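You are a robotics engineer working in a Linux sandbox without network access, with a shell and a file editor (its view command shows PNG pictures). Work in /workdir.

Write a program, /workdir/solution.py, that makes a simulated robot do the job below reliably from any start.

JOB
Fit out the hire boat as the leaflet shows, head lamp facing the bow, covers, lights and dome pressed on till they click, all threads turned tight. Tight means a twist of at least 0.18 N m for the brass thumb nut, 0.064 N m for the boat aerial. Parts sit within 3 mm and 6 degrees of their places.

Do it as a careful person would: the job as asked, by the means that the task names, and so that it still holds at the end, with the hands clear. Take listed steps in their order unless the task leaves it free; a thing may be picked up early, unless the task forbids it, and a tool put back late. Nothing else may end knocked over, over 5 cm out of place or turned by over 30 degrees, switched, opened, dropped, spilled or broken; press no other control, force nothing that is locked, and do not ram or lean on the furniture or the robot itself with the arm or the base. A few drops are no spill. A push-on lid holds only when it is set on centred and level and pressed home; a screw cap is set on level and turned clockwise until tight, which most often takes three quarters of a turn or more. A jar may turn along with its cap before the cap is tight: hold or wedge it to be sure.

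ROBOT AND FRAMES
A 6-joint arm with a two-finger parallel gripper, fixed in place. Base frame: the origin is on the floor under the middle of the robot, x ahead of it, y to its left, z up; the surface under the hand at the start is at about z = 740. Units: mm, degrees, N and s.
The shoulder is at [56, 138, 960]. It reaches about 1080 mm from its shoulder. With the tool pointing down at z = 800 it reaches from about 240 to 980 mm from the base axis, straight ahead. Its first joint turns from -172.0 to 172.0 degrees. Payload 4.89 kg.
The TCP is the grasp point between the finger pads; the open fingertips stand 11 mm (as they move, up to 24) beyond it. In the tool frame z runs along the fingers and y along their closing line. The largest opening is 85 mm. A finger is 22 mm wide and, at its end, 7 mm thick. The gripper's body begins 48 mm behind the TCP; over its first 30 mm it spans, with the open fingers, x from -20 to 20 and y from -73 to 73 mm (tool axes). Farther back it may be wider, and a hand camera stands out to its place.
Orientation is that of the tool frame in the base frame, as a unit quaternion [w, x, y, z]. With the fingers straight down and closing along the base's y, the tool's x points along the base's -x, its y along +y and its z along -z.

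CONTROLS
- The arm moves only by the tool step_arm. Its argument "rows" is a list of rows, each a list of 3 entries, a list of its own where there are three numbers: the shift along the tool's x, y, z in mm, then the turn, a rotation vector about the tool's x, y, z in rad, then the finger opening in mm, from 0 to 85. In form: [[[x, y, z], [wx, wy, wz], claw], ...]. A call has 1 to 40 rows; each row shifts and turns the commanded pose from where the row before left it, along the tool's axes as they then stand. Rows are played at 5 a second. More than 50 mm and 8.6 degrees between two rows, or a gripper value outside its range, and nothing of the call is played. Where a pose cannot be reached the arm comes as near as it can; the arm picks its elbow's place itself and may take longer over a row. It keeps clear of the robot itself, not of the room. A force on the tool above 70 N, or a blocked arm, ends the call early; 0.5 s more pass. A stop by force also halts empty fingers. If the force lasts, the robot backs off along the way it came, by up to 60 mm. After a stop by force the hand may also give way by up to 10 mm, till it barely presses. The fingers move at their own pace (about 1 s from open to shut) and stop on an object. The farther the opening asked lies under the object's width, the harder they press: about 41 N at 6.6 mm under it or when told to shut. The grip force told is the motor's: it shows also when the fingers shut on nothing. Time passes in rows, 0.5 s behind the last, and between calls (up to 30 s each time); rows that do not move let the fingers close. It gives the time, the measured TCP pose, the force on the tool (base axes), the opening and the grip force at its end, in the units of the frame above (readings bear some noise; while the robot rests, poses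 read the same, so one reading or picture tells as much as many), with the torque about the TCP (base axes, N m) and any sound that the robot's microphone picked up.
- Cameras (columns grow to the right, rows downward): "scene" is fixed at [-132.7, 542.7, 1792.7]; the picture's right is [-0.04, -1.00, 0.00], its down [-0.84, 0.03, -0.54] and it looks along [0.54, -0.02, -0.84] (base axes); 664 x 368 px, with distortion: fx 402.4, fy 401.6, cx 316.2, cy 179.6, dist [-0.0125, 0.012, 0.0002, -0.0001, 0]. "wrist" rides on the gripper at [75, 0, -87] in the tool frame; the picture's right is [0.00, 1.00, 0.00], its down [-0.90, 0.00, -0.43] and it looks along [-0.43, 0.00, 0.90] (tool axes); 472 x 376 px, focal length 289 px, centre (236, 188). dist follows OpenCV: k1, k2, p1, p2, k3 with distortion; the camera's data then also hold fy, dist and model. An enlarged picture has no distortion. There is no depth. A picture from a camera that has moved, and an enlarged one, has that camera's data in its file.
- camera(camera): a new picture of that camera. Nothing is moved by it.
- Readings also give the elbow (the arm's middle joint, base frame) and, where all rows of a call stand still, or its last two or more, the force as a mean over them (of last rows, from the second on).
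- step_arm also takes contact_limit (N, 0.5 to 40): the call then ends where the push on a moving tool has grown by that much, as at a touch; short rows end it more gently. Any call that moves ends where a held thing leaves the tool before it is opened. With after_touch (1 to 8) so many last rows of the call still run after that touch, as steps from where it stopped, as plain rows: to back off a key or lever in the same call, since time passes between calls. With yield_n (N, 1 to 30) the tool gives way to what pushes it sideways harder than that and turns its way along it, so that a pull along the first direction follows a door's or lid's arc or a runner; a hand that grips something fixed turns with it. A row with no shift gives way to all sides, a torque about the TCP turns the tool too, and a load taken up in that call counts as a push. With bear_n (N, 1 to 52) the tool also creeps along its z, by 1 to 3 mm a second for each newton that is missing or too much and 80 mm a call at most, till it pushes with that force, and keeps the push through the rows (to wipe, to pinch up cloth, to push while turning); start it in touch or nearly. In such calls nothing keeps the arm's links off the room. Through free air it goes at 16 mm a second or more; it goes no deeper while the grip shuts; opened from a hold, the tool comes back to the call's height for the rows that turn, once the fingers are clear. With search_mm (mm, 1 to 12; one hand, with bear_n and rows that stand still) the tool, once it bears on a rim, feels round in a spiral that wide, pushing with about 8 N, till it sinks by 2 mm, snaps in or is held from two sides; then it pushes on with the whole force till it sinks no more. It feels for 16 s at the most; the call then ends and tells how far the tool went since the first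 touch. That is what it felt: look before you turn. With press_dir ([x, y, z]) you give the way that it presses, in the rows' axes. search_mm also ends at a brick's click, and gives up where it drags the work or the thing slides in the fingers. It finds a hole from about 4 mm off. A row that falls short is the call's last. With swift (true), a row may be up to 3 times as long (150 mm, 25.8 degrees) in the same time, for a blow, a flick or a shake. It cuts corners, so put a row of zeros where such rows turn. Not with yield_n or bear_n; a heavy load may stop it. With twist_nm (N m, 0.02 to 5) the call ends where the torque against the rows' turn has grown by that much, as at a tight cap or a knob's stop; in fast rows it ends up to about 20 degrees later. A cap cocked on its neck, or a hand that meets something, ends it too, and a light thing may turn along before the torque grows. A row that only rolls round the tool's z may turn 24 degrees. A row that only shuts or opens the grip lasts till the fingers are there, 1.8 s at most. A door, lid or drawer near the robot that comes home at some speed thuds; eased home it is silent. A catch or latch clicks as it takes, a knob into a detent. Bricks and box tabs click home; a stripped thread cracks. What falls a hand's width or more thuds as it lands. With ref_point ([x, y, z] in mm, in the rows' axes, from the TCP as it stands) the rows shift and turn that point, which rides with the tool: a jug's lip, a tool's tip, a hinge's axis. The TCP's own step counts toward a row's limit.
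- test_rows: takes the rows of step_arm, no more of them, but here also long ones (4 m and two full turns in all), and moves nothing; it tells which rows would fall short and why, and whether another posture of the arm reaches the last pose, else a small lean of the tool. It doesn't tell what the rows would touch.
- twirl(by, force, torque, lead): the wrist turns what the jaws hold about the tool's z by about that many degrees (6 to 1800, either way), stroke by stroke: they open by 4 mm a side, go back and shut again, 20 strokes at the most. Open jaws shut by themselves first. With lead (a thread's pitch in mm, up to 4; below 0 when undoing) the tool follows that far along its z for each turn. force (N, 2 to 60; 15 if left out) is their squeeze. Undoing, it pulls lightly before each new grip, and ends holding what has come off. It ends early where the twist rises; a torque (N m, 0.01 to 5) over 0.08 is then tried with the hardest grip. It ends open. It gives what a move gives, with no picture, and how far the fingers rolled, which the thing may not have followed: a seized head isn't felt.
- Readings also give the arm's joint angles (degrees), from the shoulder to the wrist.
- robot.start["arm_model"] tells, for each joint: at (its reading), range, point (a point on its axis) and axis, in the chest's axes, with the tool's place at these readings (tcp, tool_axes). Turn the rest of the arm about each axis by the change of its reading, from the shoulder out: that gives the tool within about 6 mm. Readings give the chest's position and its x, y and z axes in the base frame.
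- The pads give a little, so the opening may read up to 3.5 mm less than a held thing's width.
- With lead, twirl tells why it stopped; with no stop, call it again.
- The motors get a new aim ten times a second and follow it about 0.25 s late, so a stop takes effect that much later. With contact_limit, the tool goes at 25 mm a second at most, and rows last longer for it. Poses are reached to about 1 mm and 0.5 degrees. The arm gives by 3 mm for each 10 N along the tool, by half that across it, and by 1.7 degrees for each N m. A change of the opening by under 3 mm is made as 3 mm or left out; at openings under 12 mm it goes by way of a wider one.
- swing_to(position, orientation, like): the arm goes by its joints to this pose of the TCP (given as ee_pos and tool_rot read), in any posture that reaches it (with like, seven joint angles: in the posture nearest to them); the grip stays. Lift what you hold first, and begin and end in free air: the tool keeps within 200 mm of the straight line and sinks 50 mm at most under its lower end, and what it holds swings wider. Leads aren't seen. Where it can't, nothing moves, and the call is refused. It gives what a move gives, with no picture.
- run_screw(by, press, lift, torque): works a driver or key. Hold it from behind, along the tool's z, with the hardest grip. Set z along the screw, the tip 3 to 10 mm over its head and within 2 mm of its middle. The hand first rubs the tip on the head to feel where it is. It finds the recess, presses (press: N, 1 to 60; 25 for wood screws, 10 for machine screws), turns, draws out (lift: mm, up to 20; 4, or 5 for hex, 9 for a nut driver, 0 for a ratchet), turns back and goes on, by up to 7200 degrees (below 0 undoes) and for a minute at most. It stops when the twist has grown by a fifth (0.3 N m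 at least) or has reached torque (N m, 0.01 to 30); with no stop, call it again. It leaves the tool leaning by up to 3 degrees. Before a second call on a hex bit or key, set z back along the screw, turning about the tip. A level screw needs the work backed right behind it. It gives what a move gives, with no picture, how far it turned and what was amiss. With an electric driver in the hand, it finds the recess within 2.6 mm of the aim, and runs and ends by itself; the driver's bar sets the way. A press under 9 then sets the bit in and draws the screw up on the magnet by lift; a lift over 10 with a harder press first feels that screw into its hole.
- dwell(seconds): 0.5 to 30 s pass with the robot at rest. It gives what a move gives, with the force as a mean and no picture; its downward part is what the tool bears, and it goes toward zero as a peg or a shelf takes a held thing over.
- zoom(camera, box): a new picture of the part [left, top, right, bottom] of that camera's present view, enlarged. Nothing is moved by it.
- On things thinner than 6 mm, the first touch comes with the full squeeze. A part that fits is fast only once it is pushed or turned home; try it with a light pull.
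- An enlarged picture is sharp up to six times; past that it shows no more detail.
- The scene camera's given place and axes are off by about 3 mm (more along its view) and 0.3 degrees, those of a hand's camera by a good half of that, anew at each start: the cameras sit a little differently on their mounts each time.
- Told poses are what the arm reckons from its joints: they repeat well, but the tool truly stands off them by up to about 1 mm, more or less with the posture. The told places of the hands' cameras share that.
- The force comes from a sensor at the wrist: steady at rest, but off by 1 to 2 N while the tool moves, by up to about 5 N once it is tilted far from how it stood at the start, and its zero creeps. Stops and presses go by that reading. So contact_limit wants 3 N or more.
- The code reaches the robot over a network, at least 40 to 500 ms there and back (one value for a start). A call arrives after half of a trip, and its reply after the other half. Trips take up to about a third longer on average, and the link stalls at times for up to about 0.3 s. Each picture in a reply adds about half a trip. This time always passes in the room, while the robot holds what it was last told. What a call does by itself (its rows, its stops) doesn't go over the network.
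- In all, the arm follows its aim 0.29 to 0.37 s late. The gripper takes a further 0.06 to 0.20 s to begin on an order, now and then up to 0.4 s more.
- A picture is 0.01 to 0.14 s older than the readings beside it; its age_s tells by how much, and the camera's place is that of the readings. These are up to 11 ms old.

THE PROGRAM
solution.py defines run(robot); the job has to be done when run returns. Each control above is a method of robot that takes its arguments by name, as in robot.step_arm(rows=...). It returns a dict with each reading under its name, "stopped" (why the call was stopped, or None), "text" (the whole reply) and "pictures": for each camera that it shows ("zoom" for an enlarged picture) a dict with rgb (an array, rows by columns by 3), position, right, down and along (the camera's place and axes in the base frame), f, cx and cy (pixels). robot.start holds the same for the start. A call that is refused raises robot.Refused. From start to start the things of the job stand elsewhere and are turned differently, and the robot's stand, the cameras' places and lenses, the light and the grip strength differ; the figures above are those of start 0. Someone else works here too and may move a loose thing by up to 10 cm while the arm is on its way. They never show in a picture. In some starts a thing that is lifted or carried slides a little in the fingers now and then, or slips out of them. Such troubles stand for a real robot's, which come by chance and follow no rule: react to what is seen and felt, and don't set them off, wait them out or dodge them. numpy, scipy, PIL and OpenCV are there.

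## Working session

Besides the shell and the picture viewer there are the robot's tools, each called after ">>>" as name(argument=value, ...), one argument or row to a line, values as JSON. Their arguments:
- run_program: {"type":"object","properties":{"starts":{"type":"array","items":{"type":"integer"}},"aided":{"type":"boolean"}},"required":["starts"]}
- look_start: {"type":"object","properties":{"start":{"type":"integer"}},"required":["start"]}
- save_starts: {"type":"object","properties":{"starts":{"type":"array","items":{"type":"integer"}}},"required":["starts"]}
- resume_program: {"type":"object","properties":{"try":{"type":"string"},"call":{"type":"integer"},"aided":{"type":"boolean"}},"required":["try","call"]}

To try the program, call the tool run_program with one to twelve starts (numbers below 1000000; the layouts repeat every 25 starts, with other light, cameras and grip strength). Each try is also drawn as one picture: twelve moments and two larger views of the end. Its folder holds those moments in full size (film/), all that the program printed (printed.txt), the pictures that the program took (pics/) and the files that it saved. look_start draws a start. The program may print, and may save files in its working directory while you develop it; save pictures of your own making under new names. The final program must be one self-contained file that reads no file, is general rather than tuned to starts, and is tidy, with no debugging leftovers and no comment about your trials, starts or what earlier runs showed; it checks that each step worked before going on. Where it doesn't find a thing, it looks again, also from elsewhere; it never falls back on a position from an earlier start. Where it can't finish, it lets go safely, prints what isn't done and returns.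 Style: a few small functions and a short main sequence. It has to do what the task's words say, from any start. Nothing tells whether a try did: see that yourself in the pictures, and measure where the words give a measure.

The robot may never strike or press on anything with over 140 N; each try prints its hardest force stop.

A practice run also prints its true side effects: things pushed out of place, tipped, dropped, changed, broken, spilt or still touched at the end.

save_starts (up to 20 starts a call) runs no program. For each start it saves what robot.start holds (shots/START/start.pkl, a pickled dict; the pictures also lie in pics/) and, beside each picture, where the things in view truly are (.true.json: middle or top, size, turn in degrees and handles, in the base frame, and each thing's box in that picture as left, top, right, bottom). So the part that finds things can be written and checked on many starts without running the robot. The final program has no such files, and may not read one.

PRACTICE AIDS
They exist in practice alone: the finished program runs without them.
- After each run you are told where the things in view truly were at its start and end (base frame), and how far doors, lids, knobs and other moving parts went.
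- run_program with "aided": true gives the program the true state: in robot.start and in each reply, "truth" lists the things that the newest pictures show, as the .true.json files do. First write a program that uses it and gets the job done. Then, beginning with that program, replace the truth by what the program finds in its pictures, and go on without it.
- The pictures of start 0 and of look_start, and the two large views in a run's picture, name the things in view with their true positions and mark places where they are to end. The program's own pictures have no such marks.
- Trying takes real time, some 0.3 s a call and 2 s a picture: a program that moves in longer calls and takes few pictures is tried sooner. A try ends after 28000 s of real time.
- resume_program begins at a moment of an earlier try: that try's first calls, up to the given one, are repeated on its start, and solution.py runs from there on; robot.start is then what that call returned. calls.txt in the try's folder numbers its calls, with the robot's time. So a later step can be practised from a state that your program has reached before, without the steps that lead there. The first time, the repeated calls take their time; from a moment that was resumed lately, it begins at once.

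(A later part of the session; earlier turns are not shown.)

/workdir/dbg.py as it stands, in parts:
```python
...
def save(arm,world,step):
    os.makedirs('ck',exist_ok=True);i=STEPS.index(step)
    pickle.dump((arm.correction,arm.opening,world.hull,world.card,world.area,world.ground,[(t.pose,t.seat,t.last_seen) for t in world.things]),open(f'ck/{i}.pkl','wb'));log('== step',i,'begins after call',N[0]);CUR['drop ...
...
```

```bash
cd /workdir; sed -n 890,1410p solution.py
```

```text
    It is vouched for when a close look found it just where a glance had missed it.
    """

    def __init__(self, kind):
        self.kind, self.shape = kind, kind.bulk
        self.pose = self.seat = self.last_seen = None
        self.vouched, self.failed_grips = False, []

    def lose(self):
        if self.pose is not None:
            self.pose, self.last_seen = None, moved(self.pose, self.shape.middle)


class World:
    """Where everything on the bench is believed to be, and the shift by which the hull is yet to be towed."""

    def __init__(self):
        self.hull = self.card = self.area = None
        self.tow = np.zeros(3)
        self.things, self.ground, self.vain_searches = [Thing(step.kind) for step in STEPS], [], 0

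    def loose(self):
        return [thing for thing in self.things if thing.pose is not None]

    def missing(self):
        return [thing for thing in self.things if thing.pose is None and thing.seat is None]

    def mounted(self):
        return [thing for thing in self.things if thing.seat is not None]

    def towed(self):
        later = copy.copy(self)
        later.hull = shift(*self.tow) @ self.hull
        return later

    def has_room(self, kind, T):
        return all(gap(kind.shape, T, *body) > -4 for body in self.bodies([BOAT, CARD]))

    def bodies(self, ignore=(), hull=None):
        """Shape and pose of all that is known, with the hull and its mounted parts at that pose if one is given."""
        bodies, hull = [(STAND, np.eye(4))], self.hull if hull is None else hull
        if hull is not None and BOAT not in ignore:
            bodies.append((HULL, hull))
        if self.card is not None and CARD not in ignore:
            behind = moved(inv(self.area) @ self.card, (0, 215, 0))[1]
            bodies += [(LEAFLET, self.card), (WALL, self.area @ shift(0, behind, 0))]
        return bodies + [(thing.shape, thing.pose if thing.seat is None else hull @ thing.seat) for thing in self.things
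                         if thing not in ignore and (thing.pose is not None or thing.seat is not None)]


def level(T, z):
    return shift(*T[:2, 3], z) @ turn("z", heading(T[:, 0]))


def large_things(kind, views, area, size, others, least):
    """The likeness and pose of each such thing that one of the pictures shows clearly."""
    matches = [match(kind, T, [view], others) for view in views
               for T in guesses(kind, np.eye(4), view, area, size, uncovered(view, area[2, 3] + 1, others), 6)]
    return [(score, T) for score, T in matches if score > least]


def overviews(arm):
    """Pictures of the whole bench: from the scene camera, then from both with the arm swung about at its height."""
    start = arm.joints
    for swing in (0, -30, 30, -60, 60):
        arm.follow([arm_frames(q)[2] for q in joint_path([arm.joints, start + (swing, 0, 0, 0, 0, 0)])])
        yield [arm.look(), View(arm.robot.camera(camera="scene")["pictures"]["scene"])]


def find_boat(arm, world):
    """Find the hull, which lies along the bench or across it, and the leaflet that faces the robot from the back.

    The bench's frame has its y toward the back and its origin half a beam behind the hull's near side.
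    """
    for views in overviews(arm):
        hulls = large_things(BOAT, views, shift(0, 0, BENCH + DECK), (2200, 2200), (), 0.45)
        if hulls:
            world.hull = max(hulls, key=SCORE)[1]
            areas = [level(world.hull, BENCH) @ turn("z", 90 * k) @ shift(0, -120 * (k % 2), 0) for k in range(4)]
            cards = [(score, card, area) for area in areas if area[:2, 1] @ world.hull[:2, 3] > 0 for score, card
                     in large_things(CARD, views, area @ shift(0, 240, 0), (1400, 400), world.bodies(), 0.27)
                     if card[:3, 1] @ area[:3, 1] > 0.7]
            if cards:
                _, world.card, world.area = max(cards, key=SCORE)
                return
    raise Trouble("the hull or the leaflet can't be seen")


def calibrate(arm, world):
    """Learn how the hand's camera sits, from the hull seen under three rolls of the wrist."""
    place = SHOULDER + (world.hull[:3, 3] - SHOULDER) * min(1, 800 / stretch(world.hull[:3, 3]))
    q, views = joints_for(shift(*place[:2], BENCH + DECK + 185) @ turn("z", heading(place)) @ DOWN), []
    if q is None:
        raise Trouble("the hull is out of reach")
    for q[5] in (-120, 0, 120):
        travel(arm, world, arm_frames(q)[2])
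        views.append(arm.look())
    hull = settle(BOAT, world.hull, views, (), (25, 15, 10))
    x = fit(HULL_TOP, views, lambda x, view: view.camera @ inv(nudge(x[6:])) @ inv(view.camera) @ hull @ nudge(x[:6]),
            (10, 10, 0.7, 0.2, 0.2, 3, 2, 2, 3, 0.3, 0.3, 0.3), (8, 5, 3, 2))
    world.hull, arm.correction = hull @ nudge(x[:6]), nudge(x[6:])


def candidates(world, views, things, fallen):
    """Kinds and poses of what may be the things in the pictures, the likeliest first."""
    others, matches = world.bodies(), []
    planes = [(world.area, (1440, 800))] + [(level(world.hull, BENCH + DECK), (450, 210))] * fallen
    for view, (area, size) in itertools.product(views, planes if things else ()):
        free = uncovered(view, area[2, 3] + 2, others)
        for kind, count in collections.Counter(thing.kind for thing in things).items():
            for rest in kind.landings() if fallen else [kind.resting(kind.rest)]:
                for T in guesses(kind, rest, view, area, size, free, count + (2 if fallen else 5)):
                    score, T = match(kind, T, [view], others)
                    if score > 0.22:
                        matches.append((*(match(kind, T, views, others) if len(views) > 1 else (score, T)), kind))
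    return [(kind, T) for _, T, kind in sorted(matches, key=SCORE, reverse=True)]


def spot(world, views):
    """Give poses to those of the missing things that the pictures show at rest as they were laid out."""
    missing = world.missing()
    for kind, T in candidates(world, views, missing, False):
        thing = next((thing for thing in world.missing() if thing.kind is kind), None)
        if thing and world.has_room(kind, T) and likeness(kind, T, views, world.bodies())[0] > 0.33:
            thing.pose = T
            world.ground.append(moved(T, kind.shape.corners)[:, :2])
    if 0 < len(world.missing()) < len(missing):
        spot(world, views)


def review(world, view):
    """Give up the poses of the things that the picture should show and doesn't."""
    for thing in world.loose():
        score, share = likeness(thing.kind, thing.pose, [view], world.bodies([thing]))
        if share > 0.6 and score < 0.17 and not thing.vouched:
            thing.lose()


def look_at(arm, world, target, distance, lean=0, side=None, size=None):
    """A picture of that place, or none where the camera can't get to see it."""
    try:
        go_look(arm, world, target, distance, lean, side)
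    except Trouble:
        return []
    return [arm.look(target, size) if size else arm.look()]


def survey(arm, world):
    places = ((0, 190), (400, 130), (400, -130), (0, -190), (-400, -130), (-400, 130))
    views = [view for u, v in places for view in look_at(arm, world, moved(world.area, (u, v, 10)), 480)]
    world.card = settle(CARD, world.card, views, world.bodies([CARD]), (25, 15, 8, 4))
    world.ground += [moved(T, shape.corners)[:, :2] for shape, T in ((HULL, world.hull), (LEAFLET, world.card))]
    spot(world, views)


def check_hull(arm, world):
    """Look at the whole hull from above, since it slides when it is pushed."""
    def fitted(offset, yaw):
        start = shift(*offset) @ level(world.hull, BENCH + DECK) @ turn("z", yaw)
        T = settle(BOAT, start, [view], world.bodies([BOAT], start), (12, 8, 5, 3))
        parts = [borne(thing.kind.shape, T @ thing.seat, view, world.bodies([thing], T), 40, PLAY)
                 for thing in world.mounted()]
        return np.concatenate([borne(HULL_TOP, T, view, world.bodies([BOAT], T), 250), *parts]).mean(), T
    for view in look_at(arm, world, world.hull[:3, 3], 420):
        for radii, yaws, least in (((0, 14), (0,), 0.7), (range(0, 120, 17), (-8, 0, 8), 0.6)):
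            offsets = np.vstack([ring(0, 0, radius, 0, 1 + radius // 3) for radius in radii])
            score, T = max(itertools.starmap(fitted, itertools.product(offsets, yaws)), key=SCORE)
            if score > least:
                world.hull = T
                break


def examine(arm, world, thing, guess):
    """Tell from close pictures all round whether and how a missing thing lies at about that pose."""
    kind, radius, middle = thing.kind, thing.shape.radius, moved(guess, thing.shape.middle)
    views = [view for side in (0, 90, 180, 270)
             for view in look_at(arm, world, middle, max(260, 2.4 * radius), 44, side, 1.2 * radius + 25)]
    T = lie_of(kind, views, shift(*middle[:2], bottom(kind.shape, guess)), world.bodies())
    if T is not None and world.has_room(kind, T) and likeness(kind, T, views, world.bodies())[0] > 0.3:
        thing.vouched = thing.last_seen is not None and norm(moved(T, thing.shape.middle) - thing.last_seen) < 4
        thing.pose = T
        world.ground.append(moved(T, thing.shape.middle)[:2])


def search(arm, world, kinds):
    """Look for things that have just gone missing and for those of the kinds: near at first, then everywhere."""
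    def wanted():
        return [thing for thing in world.missing() if thing.last_seen is not None or thing.kind in kinds]
    places = [(thing.last_seen, distance, lean) for distance, lean in ((400, 0), (320, 30))
              for thing in wanted() if thing.last_seen is not None]
    places += [(moved(world.hull, (x, 0, 15 - DECK)), 330, 56, heading(world.hull[:, 0]) + side)
               for x, side in ((190, 55), (190, 125), (-220, -90))]
    slope = (24, 135 * world.vain_searches) if world.vain_searches else ()
    places += [(moved(world.area, (u, v, 10)), 400, *slope) for v, sign in ((-190, 1), (190, -1), (0, 1))
               for u in np.linspace(-520, 520, 5) * sign]
    examined = collections.defaultdict(list)
    for view in (view for place in places if wanted() for view in look_at(arm, world, *place)):
        review(world, view)
        for kind, T in candidates(world, [view], wanted(), True):
            thing, middle = next((thing for thing in wanted() if thing.kind is kind), None), moved(T, kind.shape.middle)
            if thing and world.has_room(kind, T) and all(norm(middle - other) > 15 for other in examined[kind]):
                examined[kind].append(middle)
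                examine(arm, world, thing, T)
    world.vain_searches += bool(wanted())
    for thing in world.missing():
        thing.last_seen = None


# ---------------------------------------------------------------- choosing grips

STAND_OFF = 100
MOST_LEAN = 62

# tool is the hand's pose in the thing's frame once the pads lie flat on it, entry its pose before they close.
Grip = collections.namedtuple("Grip", "cost tool entry width skew")


def lean(tool):
    return math.degrees(math.acos(np.clip(-tool[2, 2], -1, 1)))


def slant(tool):
    """The cost of holding the hand at that lean."""
    return lean(tool) / 3 + lean(tool) ** 2 / 100


def workable(kind, T, grip):
    """Whether, with the thing resting at T, the fingers come from above, close fairly level and clear the ground."""
    tool = T @ grip.tool
    return (lean(tool) < MOST_LEAN and abs(tool[2, 1]) < 0.5
            and bottom(hand(round(grip.width)), tool) > bottom(kind.shape, T) + 0.8)


@functools.lru_cache(None)
def all_grips(kind):
    """Lists of grips that differ only in where on the pads the hold comes to lie."""
    found = []
    for rank, (frame, width) in enumerate(kind.holds):
        for flip, tilt, depth in itertools.product((0, 180), range(-180, 180, 15), (13, 10, 7, 4, 0)):
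            centred = turn("z", flip) @ frame @ turn("y", tilt) @ DOWN @ shift(0, 0, depth - fingertip(width))
            tools = {offset: centred @ shift(offset, 0, 0) for offset in (0, -7, 7)}
            found.append([Grip(13 - depth + abs(offset) + 2 * rank, tool, tool, width, 0)
                          for offset, tool in tools.items()])
    return found


def grips(kind, *rests):
    """The ways to hold such a thing that work in each of those resting poses."""
    firsts = (next((grip for grip in alike if all(workable(kind, T, grip) for T in rests)), None)
              for alike in all_grips(kind))
    return list(filter(None, firsts))


def forward_grips(kind, T):
    """Rotations that bring a thing resting at T nearer to upright, each with the grips that serve for it."""
    if T[2, 2] > 0.9:
        most_lean = 1 if kind in (NUT, AERIAL) else 16
        return [(np.eye(4), [grip for grip in grips(kind, T) if lean(grip.tool) < most_lean])]
    sides = [TOPPLED[0] @ turn("z", bearing) for bearing in range(0, 360, 90 if kind.period else 180)]
    rests = map(kind.resting, [np.eye(4)] if T[2, 2] > -0.5 else filter(kind.steady, sides))
    return [(rest, grips(kind, T, rest)) for rest in sorted(rests, key=lambda rest: moved(rest, kind.shape.middle)[2])]


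def entries(kind, T, choices, most_skew=0):
    """The grips from all sides of a round thing, or with the hand so far off square that the thing has to give way."""
    if not kind.period and abs(T[2, 2]) > 0.9:
        return [grip._replace(entry=turn("z", spin) @ grip.tool) for grip in choices for spin in range(0, 180, 15)]
    return [grip._replace(cost=grip.cost + abs(skew) / 2, skew=skew,
                          entry=inv(T) @ about(pads, turn("z", skew)) @ T @ grip.tool)
            for grip in choices for pads in [moved(T @ grip.tool, (0, 0, fingertip(grip.width) - 6))]
            for skew in range(-most_skew, most_skew + 1, 15)]


def hauling_grips(world, thing):
    """The grips that lift the thing as it lies; the longer it is, the less they may lean or be off square."""
    def can_swing(grip):
        swung = T @ grip.entry @ inv(grip.tool)
        return small or not grip.skew or all(gap(thing.shape, swung, *body) > 2 for body in world.bodies([thing]))
    kind, T, small, long = thing.kind, thing.pose, thing.shape.radius < 25, thing.shape.radius > 120
    choices = [grip for grip in grips(kind, T) if not long or lean(T @ grip.tool) < 16]
    return list(filter(can_swing, entries(kind, T, choices, 90 if small else 0 if long else 30)))


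def span(kind, grip):
    """The opening at which the pads first touch the thing."""
    if grip.width < 5 or not grip.skew:
        return grip.width + 0.4 * abs(grip.skew)
    points = moved(inv(grip.entry), np.r_[kind.shape.sparse, kind.skin])
    between_pads = within(points, (-13, -60, -60), (13, 60, fingertip(grip.width) + 2))
    return 2 * abs(between_pads[:, 1]).max(initial=grip.width / 2)


def crowding(world, tools, opening, load=(), ignore=()):
    """A cost that grows as the robot comes near things at these tool poses, endless where it can't be there."""
    nearest = FAR
    for tool in tools:
        q = joints_for(tool)
        nearest = -FAR if q is None else min(nearest, clearance(world, q, opening, load, ignore))
        if nearest < 1.5:
            return math.inf
    return max(0, 5 - nearest) ** 2 + max(0, 10 - nearest) / 5


def cheapest(options, extra):
    """Of (cost, option) pairs the one that costs least with its extra cost added."""
    best = math.inf, None
    for cost, option in sorted(options, key=SCORE):
        if cost + 2 >= best[0]:
            break
        cost += extra(option)
        if cost < best[0]:
            best = cost, option
    return best


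def backed(tool, *distances):
    return [tool @ shift(0, 0, -distance) for distance in distances]


def lifted(tool, *heights):
    return [shift(0, 0, height) @ tool for height in heights]


def released(width):
    return min(85, max(width + 8, 14))


def placing(world, thing, in_hand, width, targets, hover):
    """The cost and the best of the (cost, pose) targets for setting down a thing that is held so."""
    def extra(target):
        tool = target @ inv(in_hand)
        cost = crowding(world, backed(tool, 0, 20, 50, 80), released(width), ignore=[thing])
        if cost < math.inf:
            cost = max(cost, crowding(world, [tool], width, ignore=[thing]),
                       crowding(world, lifted(tool, hover), width, [(thing.shape, in_hand)], [thing]))
        return cost
    options = []
    for cost, target in targets:
        q = joints_for(target @ inv(in_hand)) if lean(target @ inv(in_hand)) < MOST_LEAN else None
        if q is not None:
            options.append((cost + slant(target @ inv(in_hand)) / 2 + abs(q[5]) / 60, target))
    return cheapest(options, extra)


def drawing_out(world, thing, tool):
    """The level shift toward the wrist after which the hull no longer juts over the thing, or None."""
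    for length in (0, 30, 50, 70, 90, 120):
        way = -length * tool[:3, 2] * (1, 1, 0)
        room = min(gap(thing.shape, T, HULL, world.hull) for T in lifted(shift(*way) @ thing.pose, 0, 25, 50))
        if room > (3 if length else -1.5) or bottom(thing.shape, thing.pose) > BENCH + 20:
            return way
    return None


def opening_for(world, thing, grip):
    """The cost and the opening with which the hand can come in for that grip."""
    tool = thing.pose @ grip.entry
    way = drawing_out(world, thing, tool)
    if way is None:
        return math.inf, None
    closed = crowding(world, [tool, *lifted(shift(*way) @ tool, 20)], grip.width, ignore=[thing])
    options = [(cost, min(85, max(14, span(thing.kind, grip) + play)))
               for cost, play in ((0, 20), (2, 12), (4, 7)) if closed < math.inf]
    return cheapest(options, lambda opening: max(closed, crowding(world, backed(tool, 0, 20, 50, STAND_OFF), opening)))


def choose_grip(arm, world, thing, choices, targets, hover):
    """The best of the grips by which the thing can be taken and set down at one of the targets, or None."""
    options, placings = [], {}
    for grip in choices:
        q = joints_for(thing.pose @ grip.entry)
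        if q is not None:
            failures = sum(abs(grip.entry - entry)[:3, :3].max() < 0.2 for entry in thing.failed_grips)
            cost = grip.cost + slant(thing.pose @ grip.entry) + abs(q[5] - arm.joints[5]) / 50 + 6 * failures
            options.append((cost, grip))

    def extra(grip):
        key = grip.tool.tobytes()
        cost = opening_for(world, thing, grip)[0] if placings.get(key, 0) < math.inf else math.inf
        if cost < math.inf and key not in placings:
            placings[key] = placing(world, thing, inv(grip.tool), grip.width, targets, hover)[0]
        return cost + placings.get(key, 0)
    return cheapest(options, extra)[1]


def seats(world, step):
    """The poses in which the step's part may be mounted."""
    return [(0, world.hull @ shift(*step.seat) @ turn("z", yaw)) for yaw in range(0, 360, step.kind.period or 15)]


def handiness(world, thing, rest):
    """A test of whether the thing, resting so at some pose, has room and can be taken by a grip that leads on."""
    useful = [grip for _, choices in forward_grips(thing.kind, rest) for grip in choices
              if rest[2, 2] < 0.9 or lean(grip.tool) < 5 and grip.width == thing.kind.holds[0][1]
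              if gap(hand(round(released(grip.width))), grip.tool, thing.shape, np.eye(4)) > 1.5]
    distinct = {(grip.tool[:3, :3].round(2) + 0).tobytes(): grip
                for grip in sorted(useful, key=lambda grip: -grip.cost)}
    samples = entries(thing.kind, rest, distinct.values())
    samples = samples[::len(samples) // 24 + 1]

    def handy(T):
        return min(gap(thing.shape, T, *body) for body in world.bodies([thing])) > 14 and any(
            crowding(world, backed(T @ grip.entry, 4, 40, STAND_OFF), min(85, grip.width + 24), ignore=[thing]) < 2
            for grip in samples)
    return handy


def inland(world, places):
    """How far each of the places lies inside the outline of all that is known to have stood on the bench."""
    ground = ConvexHull(np.vstack(world.ground)).equations
    return -5 - (places[..., :2] @ ground[:, :2].T + ground[:, 2]).max(-1)


def lane(world, way):
    """The hull's shape and poses while it is shifted so."""
    return [(HULL, shift(*way * share) @ world.hull) for share in (0.25, 0.5, 0.75, 1) if way.any()]


def strain(place):
    """The cost of a place that lies far out in the arm's reach."""
    return max(0, stretch(place) - 720) / 10


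def parking(world, thing, near, rotation):
    """Targets (cost, pose) near that point, away from the edges and the hull's way, and handy once it is towed."""
    def empty(place):
        return min(shape.distance(moved(inv(T), [place + (0, 0, 30)])) for shape, T in bodies) >= FAR

    def rated(T):
        room = min(gap(thing.shape, T, *body) for body in bodies)
        return (FAR - room) / 2 if room > 14 and inland(world, moved(T, core)).min() > 0 and handy(T) else math.inf
    rest, core = thing.kind.resting(pose(rotation[:3, :3])), 0.6 * thing.shape.corners + 0.4 * thing.shape.middle
    bodies, targets = world.bodies([thing]) + lane(world, world.tow), []
    handy, round_ = handiness(world.towed(), thing, rest), thing.kind.period == 0 and abs(rest[2, 2]) > 0.9
    grid = np.r_[near[:2], BENCH] + [(x, y, 0) for x in range(-680, 681, 40) for y in range(-680, 681, 40)]
    places = [(norm(place[:2] - near[:2]) / 30 + strain(place) + max(0, 150 - depth) / 10, place)
              for place, depth in zip(grid, inland(world, grid)) if depth > 0]
    for cost, place in sorted(places, key=SCORE):
        if len(targets) < 60 and empty(place):
            poses = [shift(*place) @ turn("z", yaw) @ rest for yaw in range(0, 360, 30)]
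            extras = itertools.repeat(rated(poses[0])) if round_ else map(rated, poses)
            targets += [(cost + extra, T) for extra, T in zip(extras, poses) if extra < math.inf]
    return targets


def dragging(world, thing):
    """The closed hand's pose on the thing's top and the shift that draws it to where it has more room, or None."""
    def room(way):
        return min(gap(thing.shape, shift(*way) @ thing.pose, *body) for body in world.bodies([thing]))

    def best_tool(way):
        return cheapest(tools, lambda tool: crowding(world, backed(shift(*way) @ tool, 0, 55), 0, ignore=[thing]))

    def extra(way):
        if any(room(way * share) < min(room(0 * way), 3) - 1.5 for share in np.linspace(0.1, 1, 10)):
            return math.inf
        return FAR - room(way) + 30 * (not handy(shift(*way) @ thing.pose)) + best_tool(way)[0]
    handy = handiness(world, thing, thing.pose)
    middle, skin = moved(thing.pose, thing.shape.middle), moved(thing.pose, thing.kind.skin)
    crest = skin[skin[:, 2] > skin[norm(skin[:, :2] - middle[:2], axis=1) < 25, 2].max() - 1]
    top = crest[np.argsort(norm(crest - middle, axis=1))[:8]].mean(0)
    tools = [shift(*top) @ turn("z", bearing) @ turn("y", tilt) @ DOWN @ shift(11 * np.sign(tilt), 0, -fingertip(0))
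             for bearing in range(0, 360, 15) for tilt in range(-45, 61, 15)]
    tools = [(slant(tool) + crowding(world, backed(tool, 0, 30, STAND_OFF), 0, ignore=[thing]), tool) for tool in tools]
    places = np.vstack([ring(*middle[:2], length, middle[2], 18) for length in (20, 35, 50, 75, 110)])
    places = places[inland(world, places) > 0]
    ways = [(norm(place - middle) / 10 + 2 * strain(place), place - middle) for place in places]
    way = cheapest(ways, extra)[1]
    return None if way is None else (best_tool(way)[1], way)


def parking_grip(arm, world, thing, choices, rotation):
    targets = parking(world, thing, thing.pose[:3, 3], rotation) if choices else []
    return choose_grip(arm, world, thing, choices, targets, 30)


def plan(arm, world, step):
    """A part for the step, a grip (None if there is none), and the rotation to park it with (None to mount it)."""
    kind, things = step.kind, [thing for thing in world.loose() if thing.kind is step.kind]
    if not things:
        raise Trouble("it can't be found")
    for thing in sorted(things, key=lambda thing: -round(thing.pose[2, 2])):
        for rotation, choices in forward_grips(kind, thing.pose):
            choices = entries(kind, thing.pose, choices)
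            if thing.pose[2, 2] > 0.9:
                grip, rotation = choose_grip(arm, world, thing, choices, seats(world, step), step.entry + 25), None
            else:
                grip = parking_grip(arm, world, thing, choices, rotation)
            if grip:
                return thing, grip, rotation
    for thing in things:
        grip = parking_grip(arm, world, thing, hauling_grips(world, thing), thing.pose)
        if grip:
            return thing, grip, thing.pose
    return things[0], None, None


def overreach(hull):
    """How much too far out the farthest seat lies with the hull at that pose; threads need the hand upright."""
    return max(stretch(moved(hull, step.seat)) - (865 if step.twist else 895) for step in STEPS)


def in_the_way(world, way):
    """The loose things that the hull would come near if it were shifted so."""
    return [thing for thing in world.loose()
            if any(gap(thing.shape, thing.pose, *body) < 10 for body in lane(world, way))]


def towing(world):
    """The shift that brings the hull's seats within reach with the least ado; none if they are, or if none does."""
    def extra(way):
        hull = shift(*way) @ world.hull
        if inland(world, moved(hull, rect(0, 0, 280, 140, 0))).min() < 0 or gap(HULL, hull, LEAFLET, world.card) < 20:
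            return math.inf
        return 8 * len(in_the_way(world, way))
    ways = [way for length in range(30, 300, 15) for way in ring(0, 0, length, 0, 48)
            if overreach(shift(*way) @ world.hull) < -20] if overreach(world.hull) > 0 else []
    way = cheapest([(norm(way) / 10, way) for way in ways], extra)[1]
    return np.zeros(3) if way is None else way
```

```bash
cd /workdir; sed -n 1410,1810p solution.py
```

```text
# ---------------------------------------------------------------- handling

SLIDES = [(0, 6, 0), (0, 12, 0), (6, 2, 0), (-6, 2, 0), (0, 3, 10), (0, 3, -10)]


def sighting(arm, kind, T):
    """An enlarged picture of a thing that is expected at that pose."""
    return arm.look(moved(T, kind.shape.middle), kind.shape.radius * 1.15 + 8)


def confirm(arm, world, thing):
    """Check from here that the thing and its neighbours are where they were seen, and sharpen its pose."""
    missing = world.missing()
    review(world, arm.look())
    if thing.pose is not None:
        score, T = match(thing.kind, thing.pose, [sighting(arm, thing.kind, thing.pose)], world.bodies([thing]), 0.1)
        if score > 0.3 and (norm(between(thing.pose, T)[3:]) < 90 or thing.kind is LAMP and T[2, 2] > 0.9):
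            thing.pose = T
        elif not thing.vouched:
            thing.lose()
    if world.missing() != missing:
        raise Trouble("something isn't where it was seen")


def pick(arm, world, thing, grip):
    """Take the thing by that grip and lift it."""
    planned, arm.opening = thing.pose, opening_for(world, thing, grip)[1]
    travel(arm, world, *backed(planned @ grip.entry, STAND_OFF))
    confirm(arm, world, thing)
    above, tool, opening = arm.tool, thing.pose @ grip.entry, opening_for(world, thing, grip)[1]
    if opening is None or abs(between(above @ shift(0, 0, STAND_OFF), tool)).max() > 20:
        raise Trouble("it lies otherwise than planned for")
    arm.opening, way = opening, drawing_out(world, thing, tool)
    clear = min(STAND_OFF, fingertip(opening) + 12 - bottom(thing.shape, inv(grip.entry)))
    thing.lose()
    thing.failed_grips.append(grip.entry)
    if arm.follow(backed(tool, clear), pace=25) or arm.follow([tool], pace=4, contact_limit=5):
        arm.follow([*backed(arm.tool, clear), above], pace=25)
        raise Trouble("the fingers met something")
    arm.follow([tool])
    arm.grip(0)
    if not max(grip.width - 4.5, 1) < arm.width < span(thing.kind, grip) + 3:
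        arm.grip(opening)
        arm.follow([above], pace=25)
        raise Trouble("the fingers did not close on it")
    arm.held, arm.in_hand, arm.taken_at = thing, inv(grip.tool), tool
    arm.hold = grip._replace(width=max(grip.width, arm.width))
    if way.any():
        arm.follow(lifted(arm.tool, 2) + lifted(shift(*way) @ arm.tool, 2), pace=5)
    arm.follow([[T for T in lifted(arm.tool, 0, 10, 20, 40, 60) if joints_for(T, 3) is not None][-1]], pace=10)
    if thing.kind is LAMP and not grip.skew:
        face_lamp(arm, world)
    view = gauge(arm, world, [inv(grip.entry)] if grip.skew else [])
    if support(thing.kind.shape, view.tool @ arm.in_hand, view) < 0.4 and len(thing.failed_grips) < 3:
        set_down(arm, tool)
        raise Trouble("it can't be made out in the fingers")
    thing.failed_grips.pop()


def gauge(arm, world, also=()):
    """Measure in a picture how the thing sits in the fingers; it may also sit in one of the given poses."""
    shape, pads, others = arm.held.kind.shape, shift(0, 0, fingertip(arm.width) - 8), world.bodies()
    view, roll = sighting(arm, arm.held.kind, arm.tool @ arm.in_hand), 0.02 if arm.hold.width > 5 else 0.5

    def fitted(start, pitch):
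        def place(x, _=None):
            return view.tool @ pads @ nudge(x) @ inv(pads) @ start
        T = place(fit(shape, [view], place, (4, 0.5, 3, roll, pitch, 0.02), (4, 3, 2, 1.5, 1), others))
        slide = norm(between(inv(arm.in_hand) @ pads, inv(T) @ view.tool @ pads)[:3])
        return support(shape, T, view, others) - pitch / 150 - min(slide, 6) / 50, inv(view.tool) @ T
    fits = [(max(0.24, support(shape, view.tool @ arm.in_hand, view, others) - 0.04), arm.in_hand)]
    fits += [fitted(start, pitch) for start in (arm.in_hand, *also) for pitch in (0.01, 5)]
    if max(score for score, _ in fits) < 0.75:
        fits += [fitted(pads @ nudge((x, 0, z, 0, pitch, 0)) @ inv(pads) @ arm.in_hand, 5) for x, z, pitch in SLIDES]
    arm.in_hand = max(fits, key=SCORE)[1]
    return view


def face_lamp(arm, world):
    """Tell the held lamp's front from its back by whether the camera sees the lenses."""
    ahead, aside, _ = (inv(arm.in_hand) @ CAMERA)[:3, 3]
    if abs(ahead) > 30 > abs(aside):
        arm.in_hand = arm.in_hand @ turn("z", 180 * (ahead > 0))
        view = gauge(arm, world)
        if support(Shape(LENSES), view.tool @ arm.in_hand @ turn("z", 180), view) > 0.4:
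            arm.in_hand = arm.in_hand @ turn("z", 180)


def relocate(arm, world):
    """Fit the hull anew to a picture from here, which takes out the arm's own errors."""
    view = arm.look()
    view.margin, others = 2.5, world.bodies([BOAT]) + [(shape, view.tool @ T) for shape, T in arm.load()]
    for reaches in ((), (12, 8, 5), (40, 25, 15, 8, 5)):
        hull = settle(BOAT, level(world.hull, BENCH + DECK), [view], others, reaches)
        spread = np.array((1.5, 1.5, 1, 0.15, 0.15, 0.4)) * (2 if reaches else 1)
        hull = hull @ nudge(fit(HULL_TOP, [view], lambda x, _: hull @ nudge(x), spread, (4, 3, 2, 1.5), others))
        if support(HULL_TOP, hull, view, others) > 0.45:
            world.hull = hull
            return
    raise Trouble("the hull isn't where it was seen")


def let_go(arm):
    arm.held = None
    arm.grip(released(arm.hold.width))


def withdraw(arm):
    """Draw the fingers back; a hand that leans far goes out nearly level, from under what juts out."""
    way = -arm.tool[:3, 2] * (1, 1, 0.3 if lean(arm.tool) > 50 else 1)
    arm.follow([shift(*25 * way) @ arm.tool], pace=10)
    arm.follow(backed(arm.tool, 55))


def set_down(arm, tool):
    """Lower the held thing till it bears, with the tool at about that pose, and let go of it."""
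    if not arm.follow(lifted(tool, 5), pace=5, contact_limit=7):
        arm.follow(lifted(tool, -10), pace=1, contact_limit=3)
    let_go(arm)
    withdraw(arm)


def bring(arm, world, targets, hover, leeway):
    """Carry the held thing to that height over the best of the targets, and return that target.

    Where it has slid in the fingers by less than the leeway, the room for the grip as planned will do.
    """
    for in_hand in (arm.in_hand, inv(arm.hold.tool), inv(arm.hold.entry)):
        target = placing(world, arm.held, in_hand, arm.hold.width, targets, hover)[1]
        if target is not None and abs(between(in_hand, arm.in_hand)).max() < leeway:
            travel(arm, world, *lifted(target @ inv(arm.in_hand), hover))
            return target
    raise Trouble("it can't be set down as it is held")


def park(arm, world, rotation):
    """Set the held thing down on the bench, turned like that, and see how it has come to lie."""
    thing = arm.held
    target = bring(arm, world, parking(world, thing, thing.last_seen, rotation), 30, 45)
    gauge(arm, world)
    set_down(arm, target @ inv(arm.in_hand))
    thing.last_seen, thing.failed_grips = moved(target, thing.shape.middle), []
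    examine(arm, world, thing, target)
    thing.vouched = False


def unload(arm, world):
    """Park what is still held, or else put it back where it was taken."""
    if arm.held:
        with contextlib.suppress(Trouble):
            park(arm, world, arm.tool @ arm.in_hand)
    if arm.held:
        arm.held.failed_grips.append(arm.hold.entry)
        travel(arm, world, *lifted(arm.taken_at, 20))
        set_down(arm, arm.taken_at)


def drag(arm, world, thing):
    """Draw a thing that can't be gripped out to a freer place, with the closed fingers bearing on its top."""
    tool, way = dragging(world, thing) or (None, None)
    if tool is None:
        raise Trouble("there is no way to take it")
    planned, arm.opening = thing.pose, 0
    travel(arm, world, *backed(tool, STAND_OFF))
    confirm(arm, world, thing)
    if abs(between(planned, thing.pose)).max() > 4:
        raise Trouble("it lies otherwise than planned for")
    thing.lose()
    arm.follow(backed(tool, 15), pace=25)
    arm.follow([tool, *lifted(tool, -5)], pace=1, contact_limit=3)
    arm.follow([shift(*way) @ arm.tool], pace=4, bear_n=6, press_dir=(-arm.tool[2, :3]).tolist())
    withdraw(arm)


def tow(arm, world):
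    """Draw the hull along by the wall between the power packs' pockets."""
    tools = [world.hull @ shift(-30, 0, fingertip(5) - 15) @ turn("z", yaw) @ DOWN for yaw in (90, 270)]
    tool = cheapest([(0, tool) for tool in tools], lambda tool: crowding(world, backed(tool, 30, 60), 30))[1]
    if tool is None:
        raise Trouble("it is out of reach")
    arm.opening = 30
    travel(arm, world, *backed(tool, 60))
    if not arm.follow([tool], pace=4, contact_limit=5):
        arm.grip(0)
        if 1 < arm.width < 9:
            arm.follow([shift(*world.tow) @ tool], pace=5, contact_limit=25)
            world.hull = level(arm.tool @ inv(tool) @ world.hull, BENCH + DECK)
        arm.grip(30)
    withdraw(arm)


def blindness(arm, world, T):
    """The cost of what the camera would miss of the held part and of the deck, with the part at that pose."""
    view = View(arm.lens, arm.correction, arm.width, T @ inv(arm.in_hand))
    view.margin, others, shape = 4, world.bodies([BOAT]), arm.held.kind.shape
    shown, whole = (len(view.edges(shape, T, bodies, 5000)[0]) for bodies in (others, ()))
    normals = view.edges(HULL_TOP, world.hull, [*others, (shape, T)], 5000)[2]
    return 40 * (1 - shown / max(whole, 1)) + 400 / (np.linalg.eigvalsh(normals.T @ normals)[0] + 10)


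def align(arm, world, seat, height):
    """Bring the held part to that height over its seat; returns the tool's pose with the part seated."""
    for _ in range(4):
        gauge(arm, world)
        relocate(arm, world)
        tool = world.hull @ seat @ inv(arm.in_hand)
        error = between(arm.tool @ arm.in_hand, shift(0, 0, height) @ world.hull @ seat)
        arm.follow(lifted(tool, height), pace=10)
        if norm(error[:2]) < 0.6 and abs(error[2]) < 3 and norm(error[3:]) < 0.8:
            break
    return tool


def lower(arm, tool, step):
    """Whether the part gets down to its seat, with the tool at that pose; if it bears early, feel for the way in."""
    def height():
        return arm.tool[2, 3] - tool[2, 3]
    arm.follow(lifted(tool, -3), pace=3, contact_limit=5)
    for attempt in range(3):
        if height() > step.slack:
            arm.bear(10, **({} if attempt == 0 and height() < step.entry - 10 else {"search_mm": 3.5}))
            arm.bear(1)
            arm.follow(lifted(arm.tool, -3 - height()), pace=2, contact_limit=5)
    return height() < step.slack


def upright_at(arm, point):
    """The tool's pose at that point with the fingers straight down, headed as they are now."""
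    return shift(*point) @ turn("z", heading(arm.tool[:, 1]) - 90) @ DOWN


def press(arm, forces):
    """Push ever harder till a click is heard, then ease off."""
    for force in forces:
        if not arm.clicked:
            arm.bear(force)
    arm.bear(1)


def click(arm, world, thing):
    """Press the part home: while it is held, then if need be with the fingertips on its top."""
    press(arm, (16, 24, 32))
    top = moved(world.hull @ thing.seat, (0, 0, thing.shape.high[2] + fingertip(0)))
    tool = upright_at(arm, (*(arm.tool @ arm.in_hand)[:2, 3], top[2]))
    let_go(arm)
    withdraw(arm)
    for _ in range(2):
        if not arm.clicked:
            arm.grip(0)
            arm.follow(lifted(tool, 12), pace=20)
            arm.follow(lifted(tool, -4), pace=2, contact_limit=5)
            press(arm, (30, 42, 52, 52))
            withdraw(arm)
    if not arm.clicked:
        raise Trouble("no click was heard")


def tighten(arm, twist):
    """Turn the part, from straight above its axis, till the twist rises at once on a further try."""
    axis = moved(arm.tool @ arm.in_hand, (0, 0, inv(arm.in_hand)[2, 3]))
    let_go(arm)
    arm.follow([upright_at(arm, axis)], pace=2)
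    for _ in range(8):
        reply = arm.robot.twirl(by=1080, force=20, torque=1.5 * twist, lead=0.8)
        tight = "twist" in (arm.note(reply) or "") and float(re.search(r"rolled: (\S+)", reply["text"])[1]) < 60
        if tight:
            break
    let_go(arm)
    withdraw(arm)
    if not tight:
        raise Trouble("it doesn't get tight")


def seated(arm, world, thing):
    """Whether a picture from here shows the part on its seat, or else closer ones after a new look at the hull."""
    def shown(view):
        T, others = world.hull @ thing.seat, world.bodies([thing])
        offset = fit(shape, [view], lambda x, _: shift(*x) @ T, (1, 1, 1), (3, 2, 1.5, 1), others)
        return norm(offset) < 6 and support(shape, shift(*offset) @ T, view, others) > 0.35
    shape = thing.kind.shape
    if shown(sighting(arm, thing.kind, world.hull @ thing.seat)):
        return True
    check_hull(arm, world)
    middle = moved(world.hull @ thing.seat, shape.middle)
    return any(shown(view) for side in (0, 120, 240)
               for view in look_at(arm, world, middle, 300, 30, side, shape.radius + 20))


def mount(arm, world, step):
    """Put the held part on its seat and fix it there."""
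    thing, hover = arm.held, step.entry + 25
    targets = [(blindness(arm, world, shift(0, 0, step.entry + 6) @ T), T) for _, T in seats(world, step)]
    seat = inv(world.hull) @ bring(arm, world, targets, hover, 5)
    for _ in range(2):
        tool, arm.clicked = align(arm, world, seat, step.entry + 6), False
        if lower(arm, tool, step):
            break
        arm.follow(lifted(arm.tool, tool[2, 3] + hover - arm.tool[2, 3]), pace=8)
    else:
        raise Trouble("it doesn't go in")
    thing.seat = seat
    if step.twist:
        tighten(arm, step.twist)
    elif step.click:
        click(arm, world, thing)
    else:
        let_go(arm)
        withdraw(arm)
    if not seated(arm, world, thing):
        thing.seat, thing.last_seen = None, (world.hull @ seat)[:3, 3]
        raise Trouble("it isn't on its seat")


def move_aside(arm, world, thing, grip, rotation):
    """Park the thing by that grip, turned like that, or drag it where there is no grip."""
    if grip is None:
        drag(arm, world, thing)
    else:
        pick(arm, world, thing, grip)
        park(arm, world, rotation)


def bring_hull_near(arm, world):
    """Whether the hull needs no towing; else move a thing out of its way or, with the way clear, tow it."""
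    search(arm, world, [])
    world.tow = towing(world)
    if not world.tow.any():
        return True
    thing = next(iter(in_the_way(world, world.tow)), None)
    if thing:
        grip = parking_grip(arm, world, thing, hauling_grips(world, thing), thing.pose)
        move_aside(arm, world, thing, grip, thing.pose)
    else:
        tow(arm, world)
    return False


def fit_part(arm, world, step):
    """Whether the step's part could be mounted; else it is brought nearer, upright or out of a tight spot."""
    search(arm, world, [step.kind])
    thing, grip, rotation = plan(arm, world, step)
    if grip is None or rotation is not None:
        move_aside(arm, world, thing, grip, rotation)
        return False
    pick(arm, world, thing, grip)
    mount(arm, world, step)
    return True


def persist(arm, world, name, work, *details):
    """Repeat the work, each time with the hand empty and the hull located, till it tells that it is done."""
    troubles, mounted = collections.Counter(), world.mounted()
    for _ in range(20):
        try:
            unload(arm, world)
            check_hull(arm, world)
            if work(arm, world, *details):
                return
        except (Trouble, arm.robot.Refused) as trouble:
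            print(f"{name}: {trouble}")
            troubles[str(trouble)] += 1
            if max(troubles.values()) > 5 or world.mounted() != mounted:
                raise
    raise Trouble("too many tries")


def stand_clear(arm, world):
    """Set down what is still held, and raise the hand."""
    with contextlib.suppress(Trouble):
        unload(arm, world)
    with contextlib.suppress(Trouble):
        if arm.held:
            set_down(arm, shift(0, 0, BENCH - arm.tool[2, 3]) @ arm.tool)
    arm.follow([arm_frames(q)[2] for q in ascent(arm.joints, [(hand(85), np.eye(4))], BENCH + 280)])


def run(robot):
    arm, world, todo = Arm(robot), World(), list(STEPS)
    try:
        find_boat(arm, world)
        calibrate(arm, world)
        survey(arm, world)
        search(arm, world, [step.kind for step in STEPS])
        persist(arm, world, BOAT.name, bring_hull_near)
        while todo:
            persist(arm, world, todo[0].kind.name, fit_part, todo[0])
            todo.pop(0)
    except (Trouble, robot.Refused) as trouble:
        print(f"Stopped: {trouble}. Not done: {', '.join(step.kind.name for step in todo)}.")
    stand_clear(arm, world)
```

```bash
cd /workdir; diff -r src src_027 && echo same; python3 -m pyflakes solution.py 2>&1 | head; awk 'length>120' solution.py | wc -l; cat lg.sh sm.sh; grep -n -i "cowl" runs/027_start135/log.txt | head -60; ls runs/027_start135/ov | sed -n 1,400p | tr '\n' ' ' | cut -c1-3000
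```

```text
same
python3.13: No module named pyflakes
0
#!/bin/bash
# lg.sh run from to: compact log between calls
awk -v a=$2 -v b=$3 '{n=substr($1,2,length($1)-2)+0; if(n>=a&&n<=b)print}' runs/$1/log.txt | grep -v "== step" | sed -e "s/step_arm //; s/'//g; s/; the commanded pose is now the measured one//; s/| None |/|/; s/stopped in row/row/; s/ M \[[^]]*\]//; s/  */ /g; s/contact_limit/cl/; s/the tool went since the first touch/went/; s/it sank and bears again, or is held from two sides/SANK/;s/the twist at the wrist rose to the torque asked for/TWIST/; s/, force: 20//; s/, lead: 0.8//" | cut -c1-170
#!/bin/bash
# sm.sh run [from to]: only the unusual lines of a log
./lg.sh $1 ${2:-0} ${3:-99999} | grep -v -e "gauge\* .*sup 0.[789]" -e "{cl: [35]}.*CONTACT" -e "bear_n: \(1\|16\|24\|32\)}" -e " up at .* mount " -e " hull \[.*sup 0.[789]" -e "searched [0-9][0-9]\? calls; missing \[\]" -e "} w .*| heard: thud$" -e "dragged" -e "bear_n: 6}" | sed -e 's/ clock.*//; s/ F \[[^]]*\]//; s/it slipped out of the fingers/SLIP/' | cut -c1-130
61:[307] cowl up at [317. 431. 741.] mount tilt 0 w 54 cost 0.0 skew 0 clock 459.6 real 792
94:[393]   examine cowl up off 89 n4 like 0.72 true d1 tilt0 
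95:[396] cowl up at [282. 642. 741.] mount tilt 0 w 54 cost 2.0 skew 0 clock 636.3 real 1043
0041_see.png 0048_see.png 0055_hand.png 0059_hand.png 0060_hull.png 0063_hand.png 0064_hull.png 0078_see.png 0085_hand.png 0089_hand.png 0090_hull.png 0093_hand.png 0094_hull.png 0108_see.png 0115_hand.png 0118_hand.png 0119_hull.png 0122_hand.png 0123_hull.png 0137_see.png 0144_hand.png 0147_hand.png 0148_hull.png 0151_hand.png 0152_hull.png 0166_see.png 0173_hand.png 0176_hand.png 0177_hull.png 0180_hand.png 0181_hull.png 0195_see.png 0202_hand.png 0205_hand.png 0206_hull.png 0209_hand.png 0210_hull.png 0213_hand.png 0214_hull.png 0228_see.png 0235_hand.png 0238_hand.png 0239_hull.png 0242_hand.png 0243_hull.png 0264_see.png 0271_hand.png 0274_hand.png 0275_hull.png 0278_hand.png 0279_hull.png 0282_hand.png 0283_hull.png 0286_hand.png 0287_hull.png 0311_see.png 0318_hand.png 0321_hand.png 0322_hull.png 0325_hand.png 0326_hull.png 0329_hand.png 0330_hull.png 0333_hand.png 0334_hull.png 0348_hand.png 0349_hull.png 0352_hand.png 0353_hull.png 0356_hand.png 0357_hull.png 0360_hand.png 0361_hull.png 0376_hand.png 0400_see.png 0407_hand.png 0410_hand.png 0411_hull.png 0414_hand.png 0415_hull.png 0429_see.png 0436_hand.png 0439_hand.png 0440_hull.png 0443_hand.png 0444_hull.png 0458_see.png 0465_hand.png 0468_hand.png 0469_hull.png 0472_hand.png 0473_hull.png 0476_hand.png 0477_hull.png 0480_hand.png 0481_hull.png 0501_see.png 0508_hand.png 0511_hand.png 0512_hull.png 0515_hand.png 0516_hull.png 0519_hand.png 0520_hull.png 0523_hand.png 0524_hull.png 0544_see.png 0551_hand.png 0554_hand.png 0555_hull.png 0558_hand.png 0559_hull.png 0562_hand.png 0563_hull.png 0566_hand.png 0567_hull.png 0585_see.png 0592_hand.png 0595_hand.png 0596_hull.png 0599_hand.png 0600_hull.png 0603_hand.png 0604_hull.png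 0621_see.png 0628_hand.png 0631_hand.png 0632_hull.png 0635_hand.png 0636_hull.png 0639_hand.png 0640_hull.png 0643_hand.png 0644_hull.png 0661_see.png 0668_hand.png 0669_hand.png 0672_hand.png 0673_hull.png 0676_hand.png 0677_hull.png 0680_hand.png 0681_hull.png 0697_see.png 0704_hand.png 0707_hand.png 0731_see.png 0738_hand.png 0741_hand.png 0765_see.png 0772_hand.png 0775_hand.png 0776_hull.png 0779_hand.png 0780_hull.png 0783_hand.png 0784_hull.png 0787_hand.png 0788_hull.png 0807_see.png 0814_hand.png 0817_hand.png 0842_see.png 0849_hand.png 0852_hand.png 0876_see.png 0883_hand.png 0886_hand.png 0887_hull.png 0890_hand.png 0891_hull.png 0894_hand.png 0895_hull.png 0898_hand.png 0899_hull.png 0920_see.png 0927_hand.png 0930_hand.png 0931_hull.png 0934_hand.png 0935_hull.png 
```

```bash
cd /workdir; ./lg.sh 027_start135 300 425; python3 - <<'P'
from PIL import Image
fs=['0311_see','0318_hand','0333_hand','0400_see','0407_hand','0414_hand']
ims=[Image.open(f'runs/027_start135/ov/{f}.png').convert('RGB') for f in fs]
w,h=ims[0].size
W=560;H=int(h*W/w)
M=Image.new('RGB',(3*W,2*H))
for i,m in enumerate(ims): M.paste(m.resize((W,H)),((i%3)*W,(i//3)*H))
M.save('tmp/a.png')
P
```

```text
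[307] cowl up at [317. 431. 741.] mount tilt 0 w 54 cost 0.0 skew 0 clock 459.6 real 792
[318] gauge* [ 0.6 -0.1 -0.2 0. 0. -0. ] sup 0.49 w 54.4
[321] gauge [-0.2 0.3 -0.5 -0. 1.5 -0. ] sup 0.56 w 54.4
[325] gauge [-1.1 -0.1 0.4 -0. -3.3 -0. ] sup 0.53 w 54.4
[329] gauge [ 2.2 -0.1 -0.2 -0. 0. -0. ] sup 0.52 w 54.4
[333] gauge [ 0.8 -0. 0.3 0. 0. -0. ] sup 0.54 w 54.4
[336] {cl: 5} dz=62.3 F [-0.4, -0.4, -1.0] w 54.0 | row 15: CONTACT | 
[337] {bear_n: 10} dz=59.1 F [-1.9, -2.3, 7.7] w 54.0 | 
[338] {bear_n: 1} dz=60.9 F [-1.0, -0.4, -0.4] w 54.0 | 
[339] {cl: 5} dz=60.1 F [-1.4, -0.5, 0.3] w 54.0 | row 4: CONTACT | 
[340] {bear_n: 10, search_mm: 3.5} dz=40.3 F [-1.0, -0.1, 1.0] w 54.0 | row 5: SANK | went: [-1.6, -1.2, -18.8]
[341] {bear_n: 1} dz=40.4 F [-0.9, -0.2, -0.2] w 54.0 | 
[342] {cl: 5} dz=39.6 F [-0.5, -0.2, 0.2] w 54.0 | row 4: CONTACT | 
[343] {bear_n: 10, search_mm: 3.5} dz=38.1 F [0.0, 0.0, 8.0] w 54.0 | went: [-0.3, -1.4, -0.8]
[344] {bear_n: 1} dz=38.6 F [-0.8, -0.2, -1.0] w 54.0 | 
[345] {cl: 5} dz=38.1 F [-0.3, -0.2, 0.5] w 54.0 | row 4: CONTACT | 
[348] gauge [-1.4 0.1 -0.4 -0. -5.3 0. ] sup 0.56 w 54.0
[352] gauge [ 2.1 0.1 0.4 -0. 0. 0. ] sup 0.59 w 54.0
[356] gauge [ 1.1 -0. 0.2 -0. 0. -0. ] sup 0.63 w 54.0
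[360] gauge [ 1.6 0. 0.3 -0. 0. 0. ] sup 0.60 w 54.0
[363] {cl: 5} dz=60.3 F [-0.9, -1.0, -0.5] w 54.0 | row 15: CONTACT | 
[364] {bear_n: 10} dz=58.7 F [-1.8, -0.1, 8.2] w 54.0 | 
[365] {bear_n: 1} dz=60.3 F [-0.5, -0.8, 1.2] w 54.0 | 
[366] {cl: 5} dz=59.9 F [-0.8, -0.4, 0.7] w 54.0 | row 4: CONTACT | 
[367] {bear_n: 10, search_mm: 3.5} dz=52.7 F [1.5, -0.6, 6.1] w 54.0 | went: [-0.9, -4.1, -6.3]
[368] {bear_n: 1} dz=54.0 F [-0.7, -0.7, 0.1] w 54.0 | 
[369] {cl: 5} dz=53.2 F [-0.7, -1.0, 0.0] w 54.0 | row 4: CONTACT | 
[370] {bear_n: 10, search_mm: 3.5} dz=47.9 F [-0.7, -0.1, 0.4] w 54.0 | row 5: SANK | went: [0.0, -2.3, -5.2]
[371] {bear_n: 1} dz=48.0 F [-1.1, -0.2, 0.3] w 54.0 | 
[372] {cl: 5} dz=47.4 F [-1.2, -1.2, 0.4] w 54.0 | row 4: CONTACT | 
[376] gauge [-0.1 -0. -0.1 -0. -4.4 0. ] sup 0.38 w 54.0
[377] {cl: 7} dz=-80.5 F [-1.2, -0.6, -1.1] w 54.0 | 
[378] {cl: 3} dz=-85.3 F [-0.9, -0.8, 1.3] w 54.0 | row 8: CONTACT | 
[393] examine cowl up off 89 n4 like 0.72 true d1 tilt0 
[396] cowl up at [282. 642. 741.] mount tilt 0 w 54 cost 2.0 skew 0 clock 636.3 real 1043
[407] gauge* [ 0.4 -0.2 -0.5 -0. 0. -0. ] sup 0.95 w 54.0
[411] hull [ 0.8 -0.1 0. 0. -0.1 0. ] sup 0.89
[417] {cl: 5} dz=0.6 F [-0.1, -1.4, 1.2] w 54.0 | row 34: CONTACT | 
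[425] handle up at [559. 273. 741.] mount tilt 0 w 24 cost 2.0 skew 0 clock 682.5 real 1090
```

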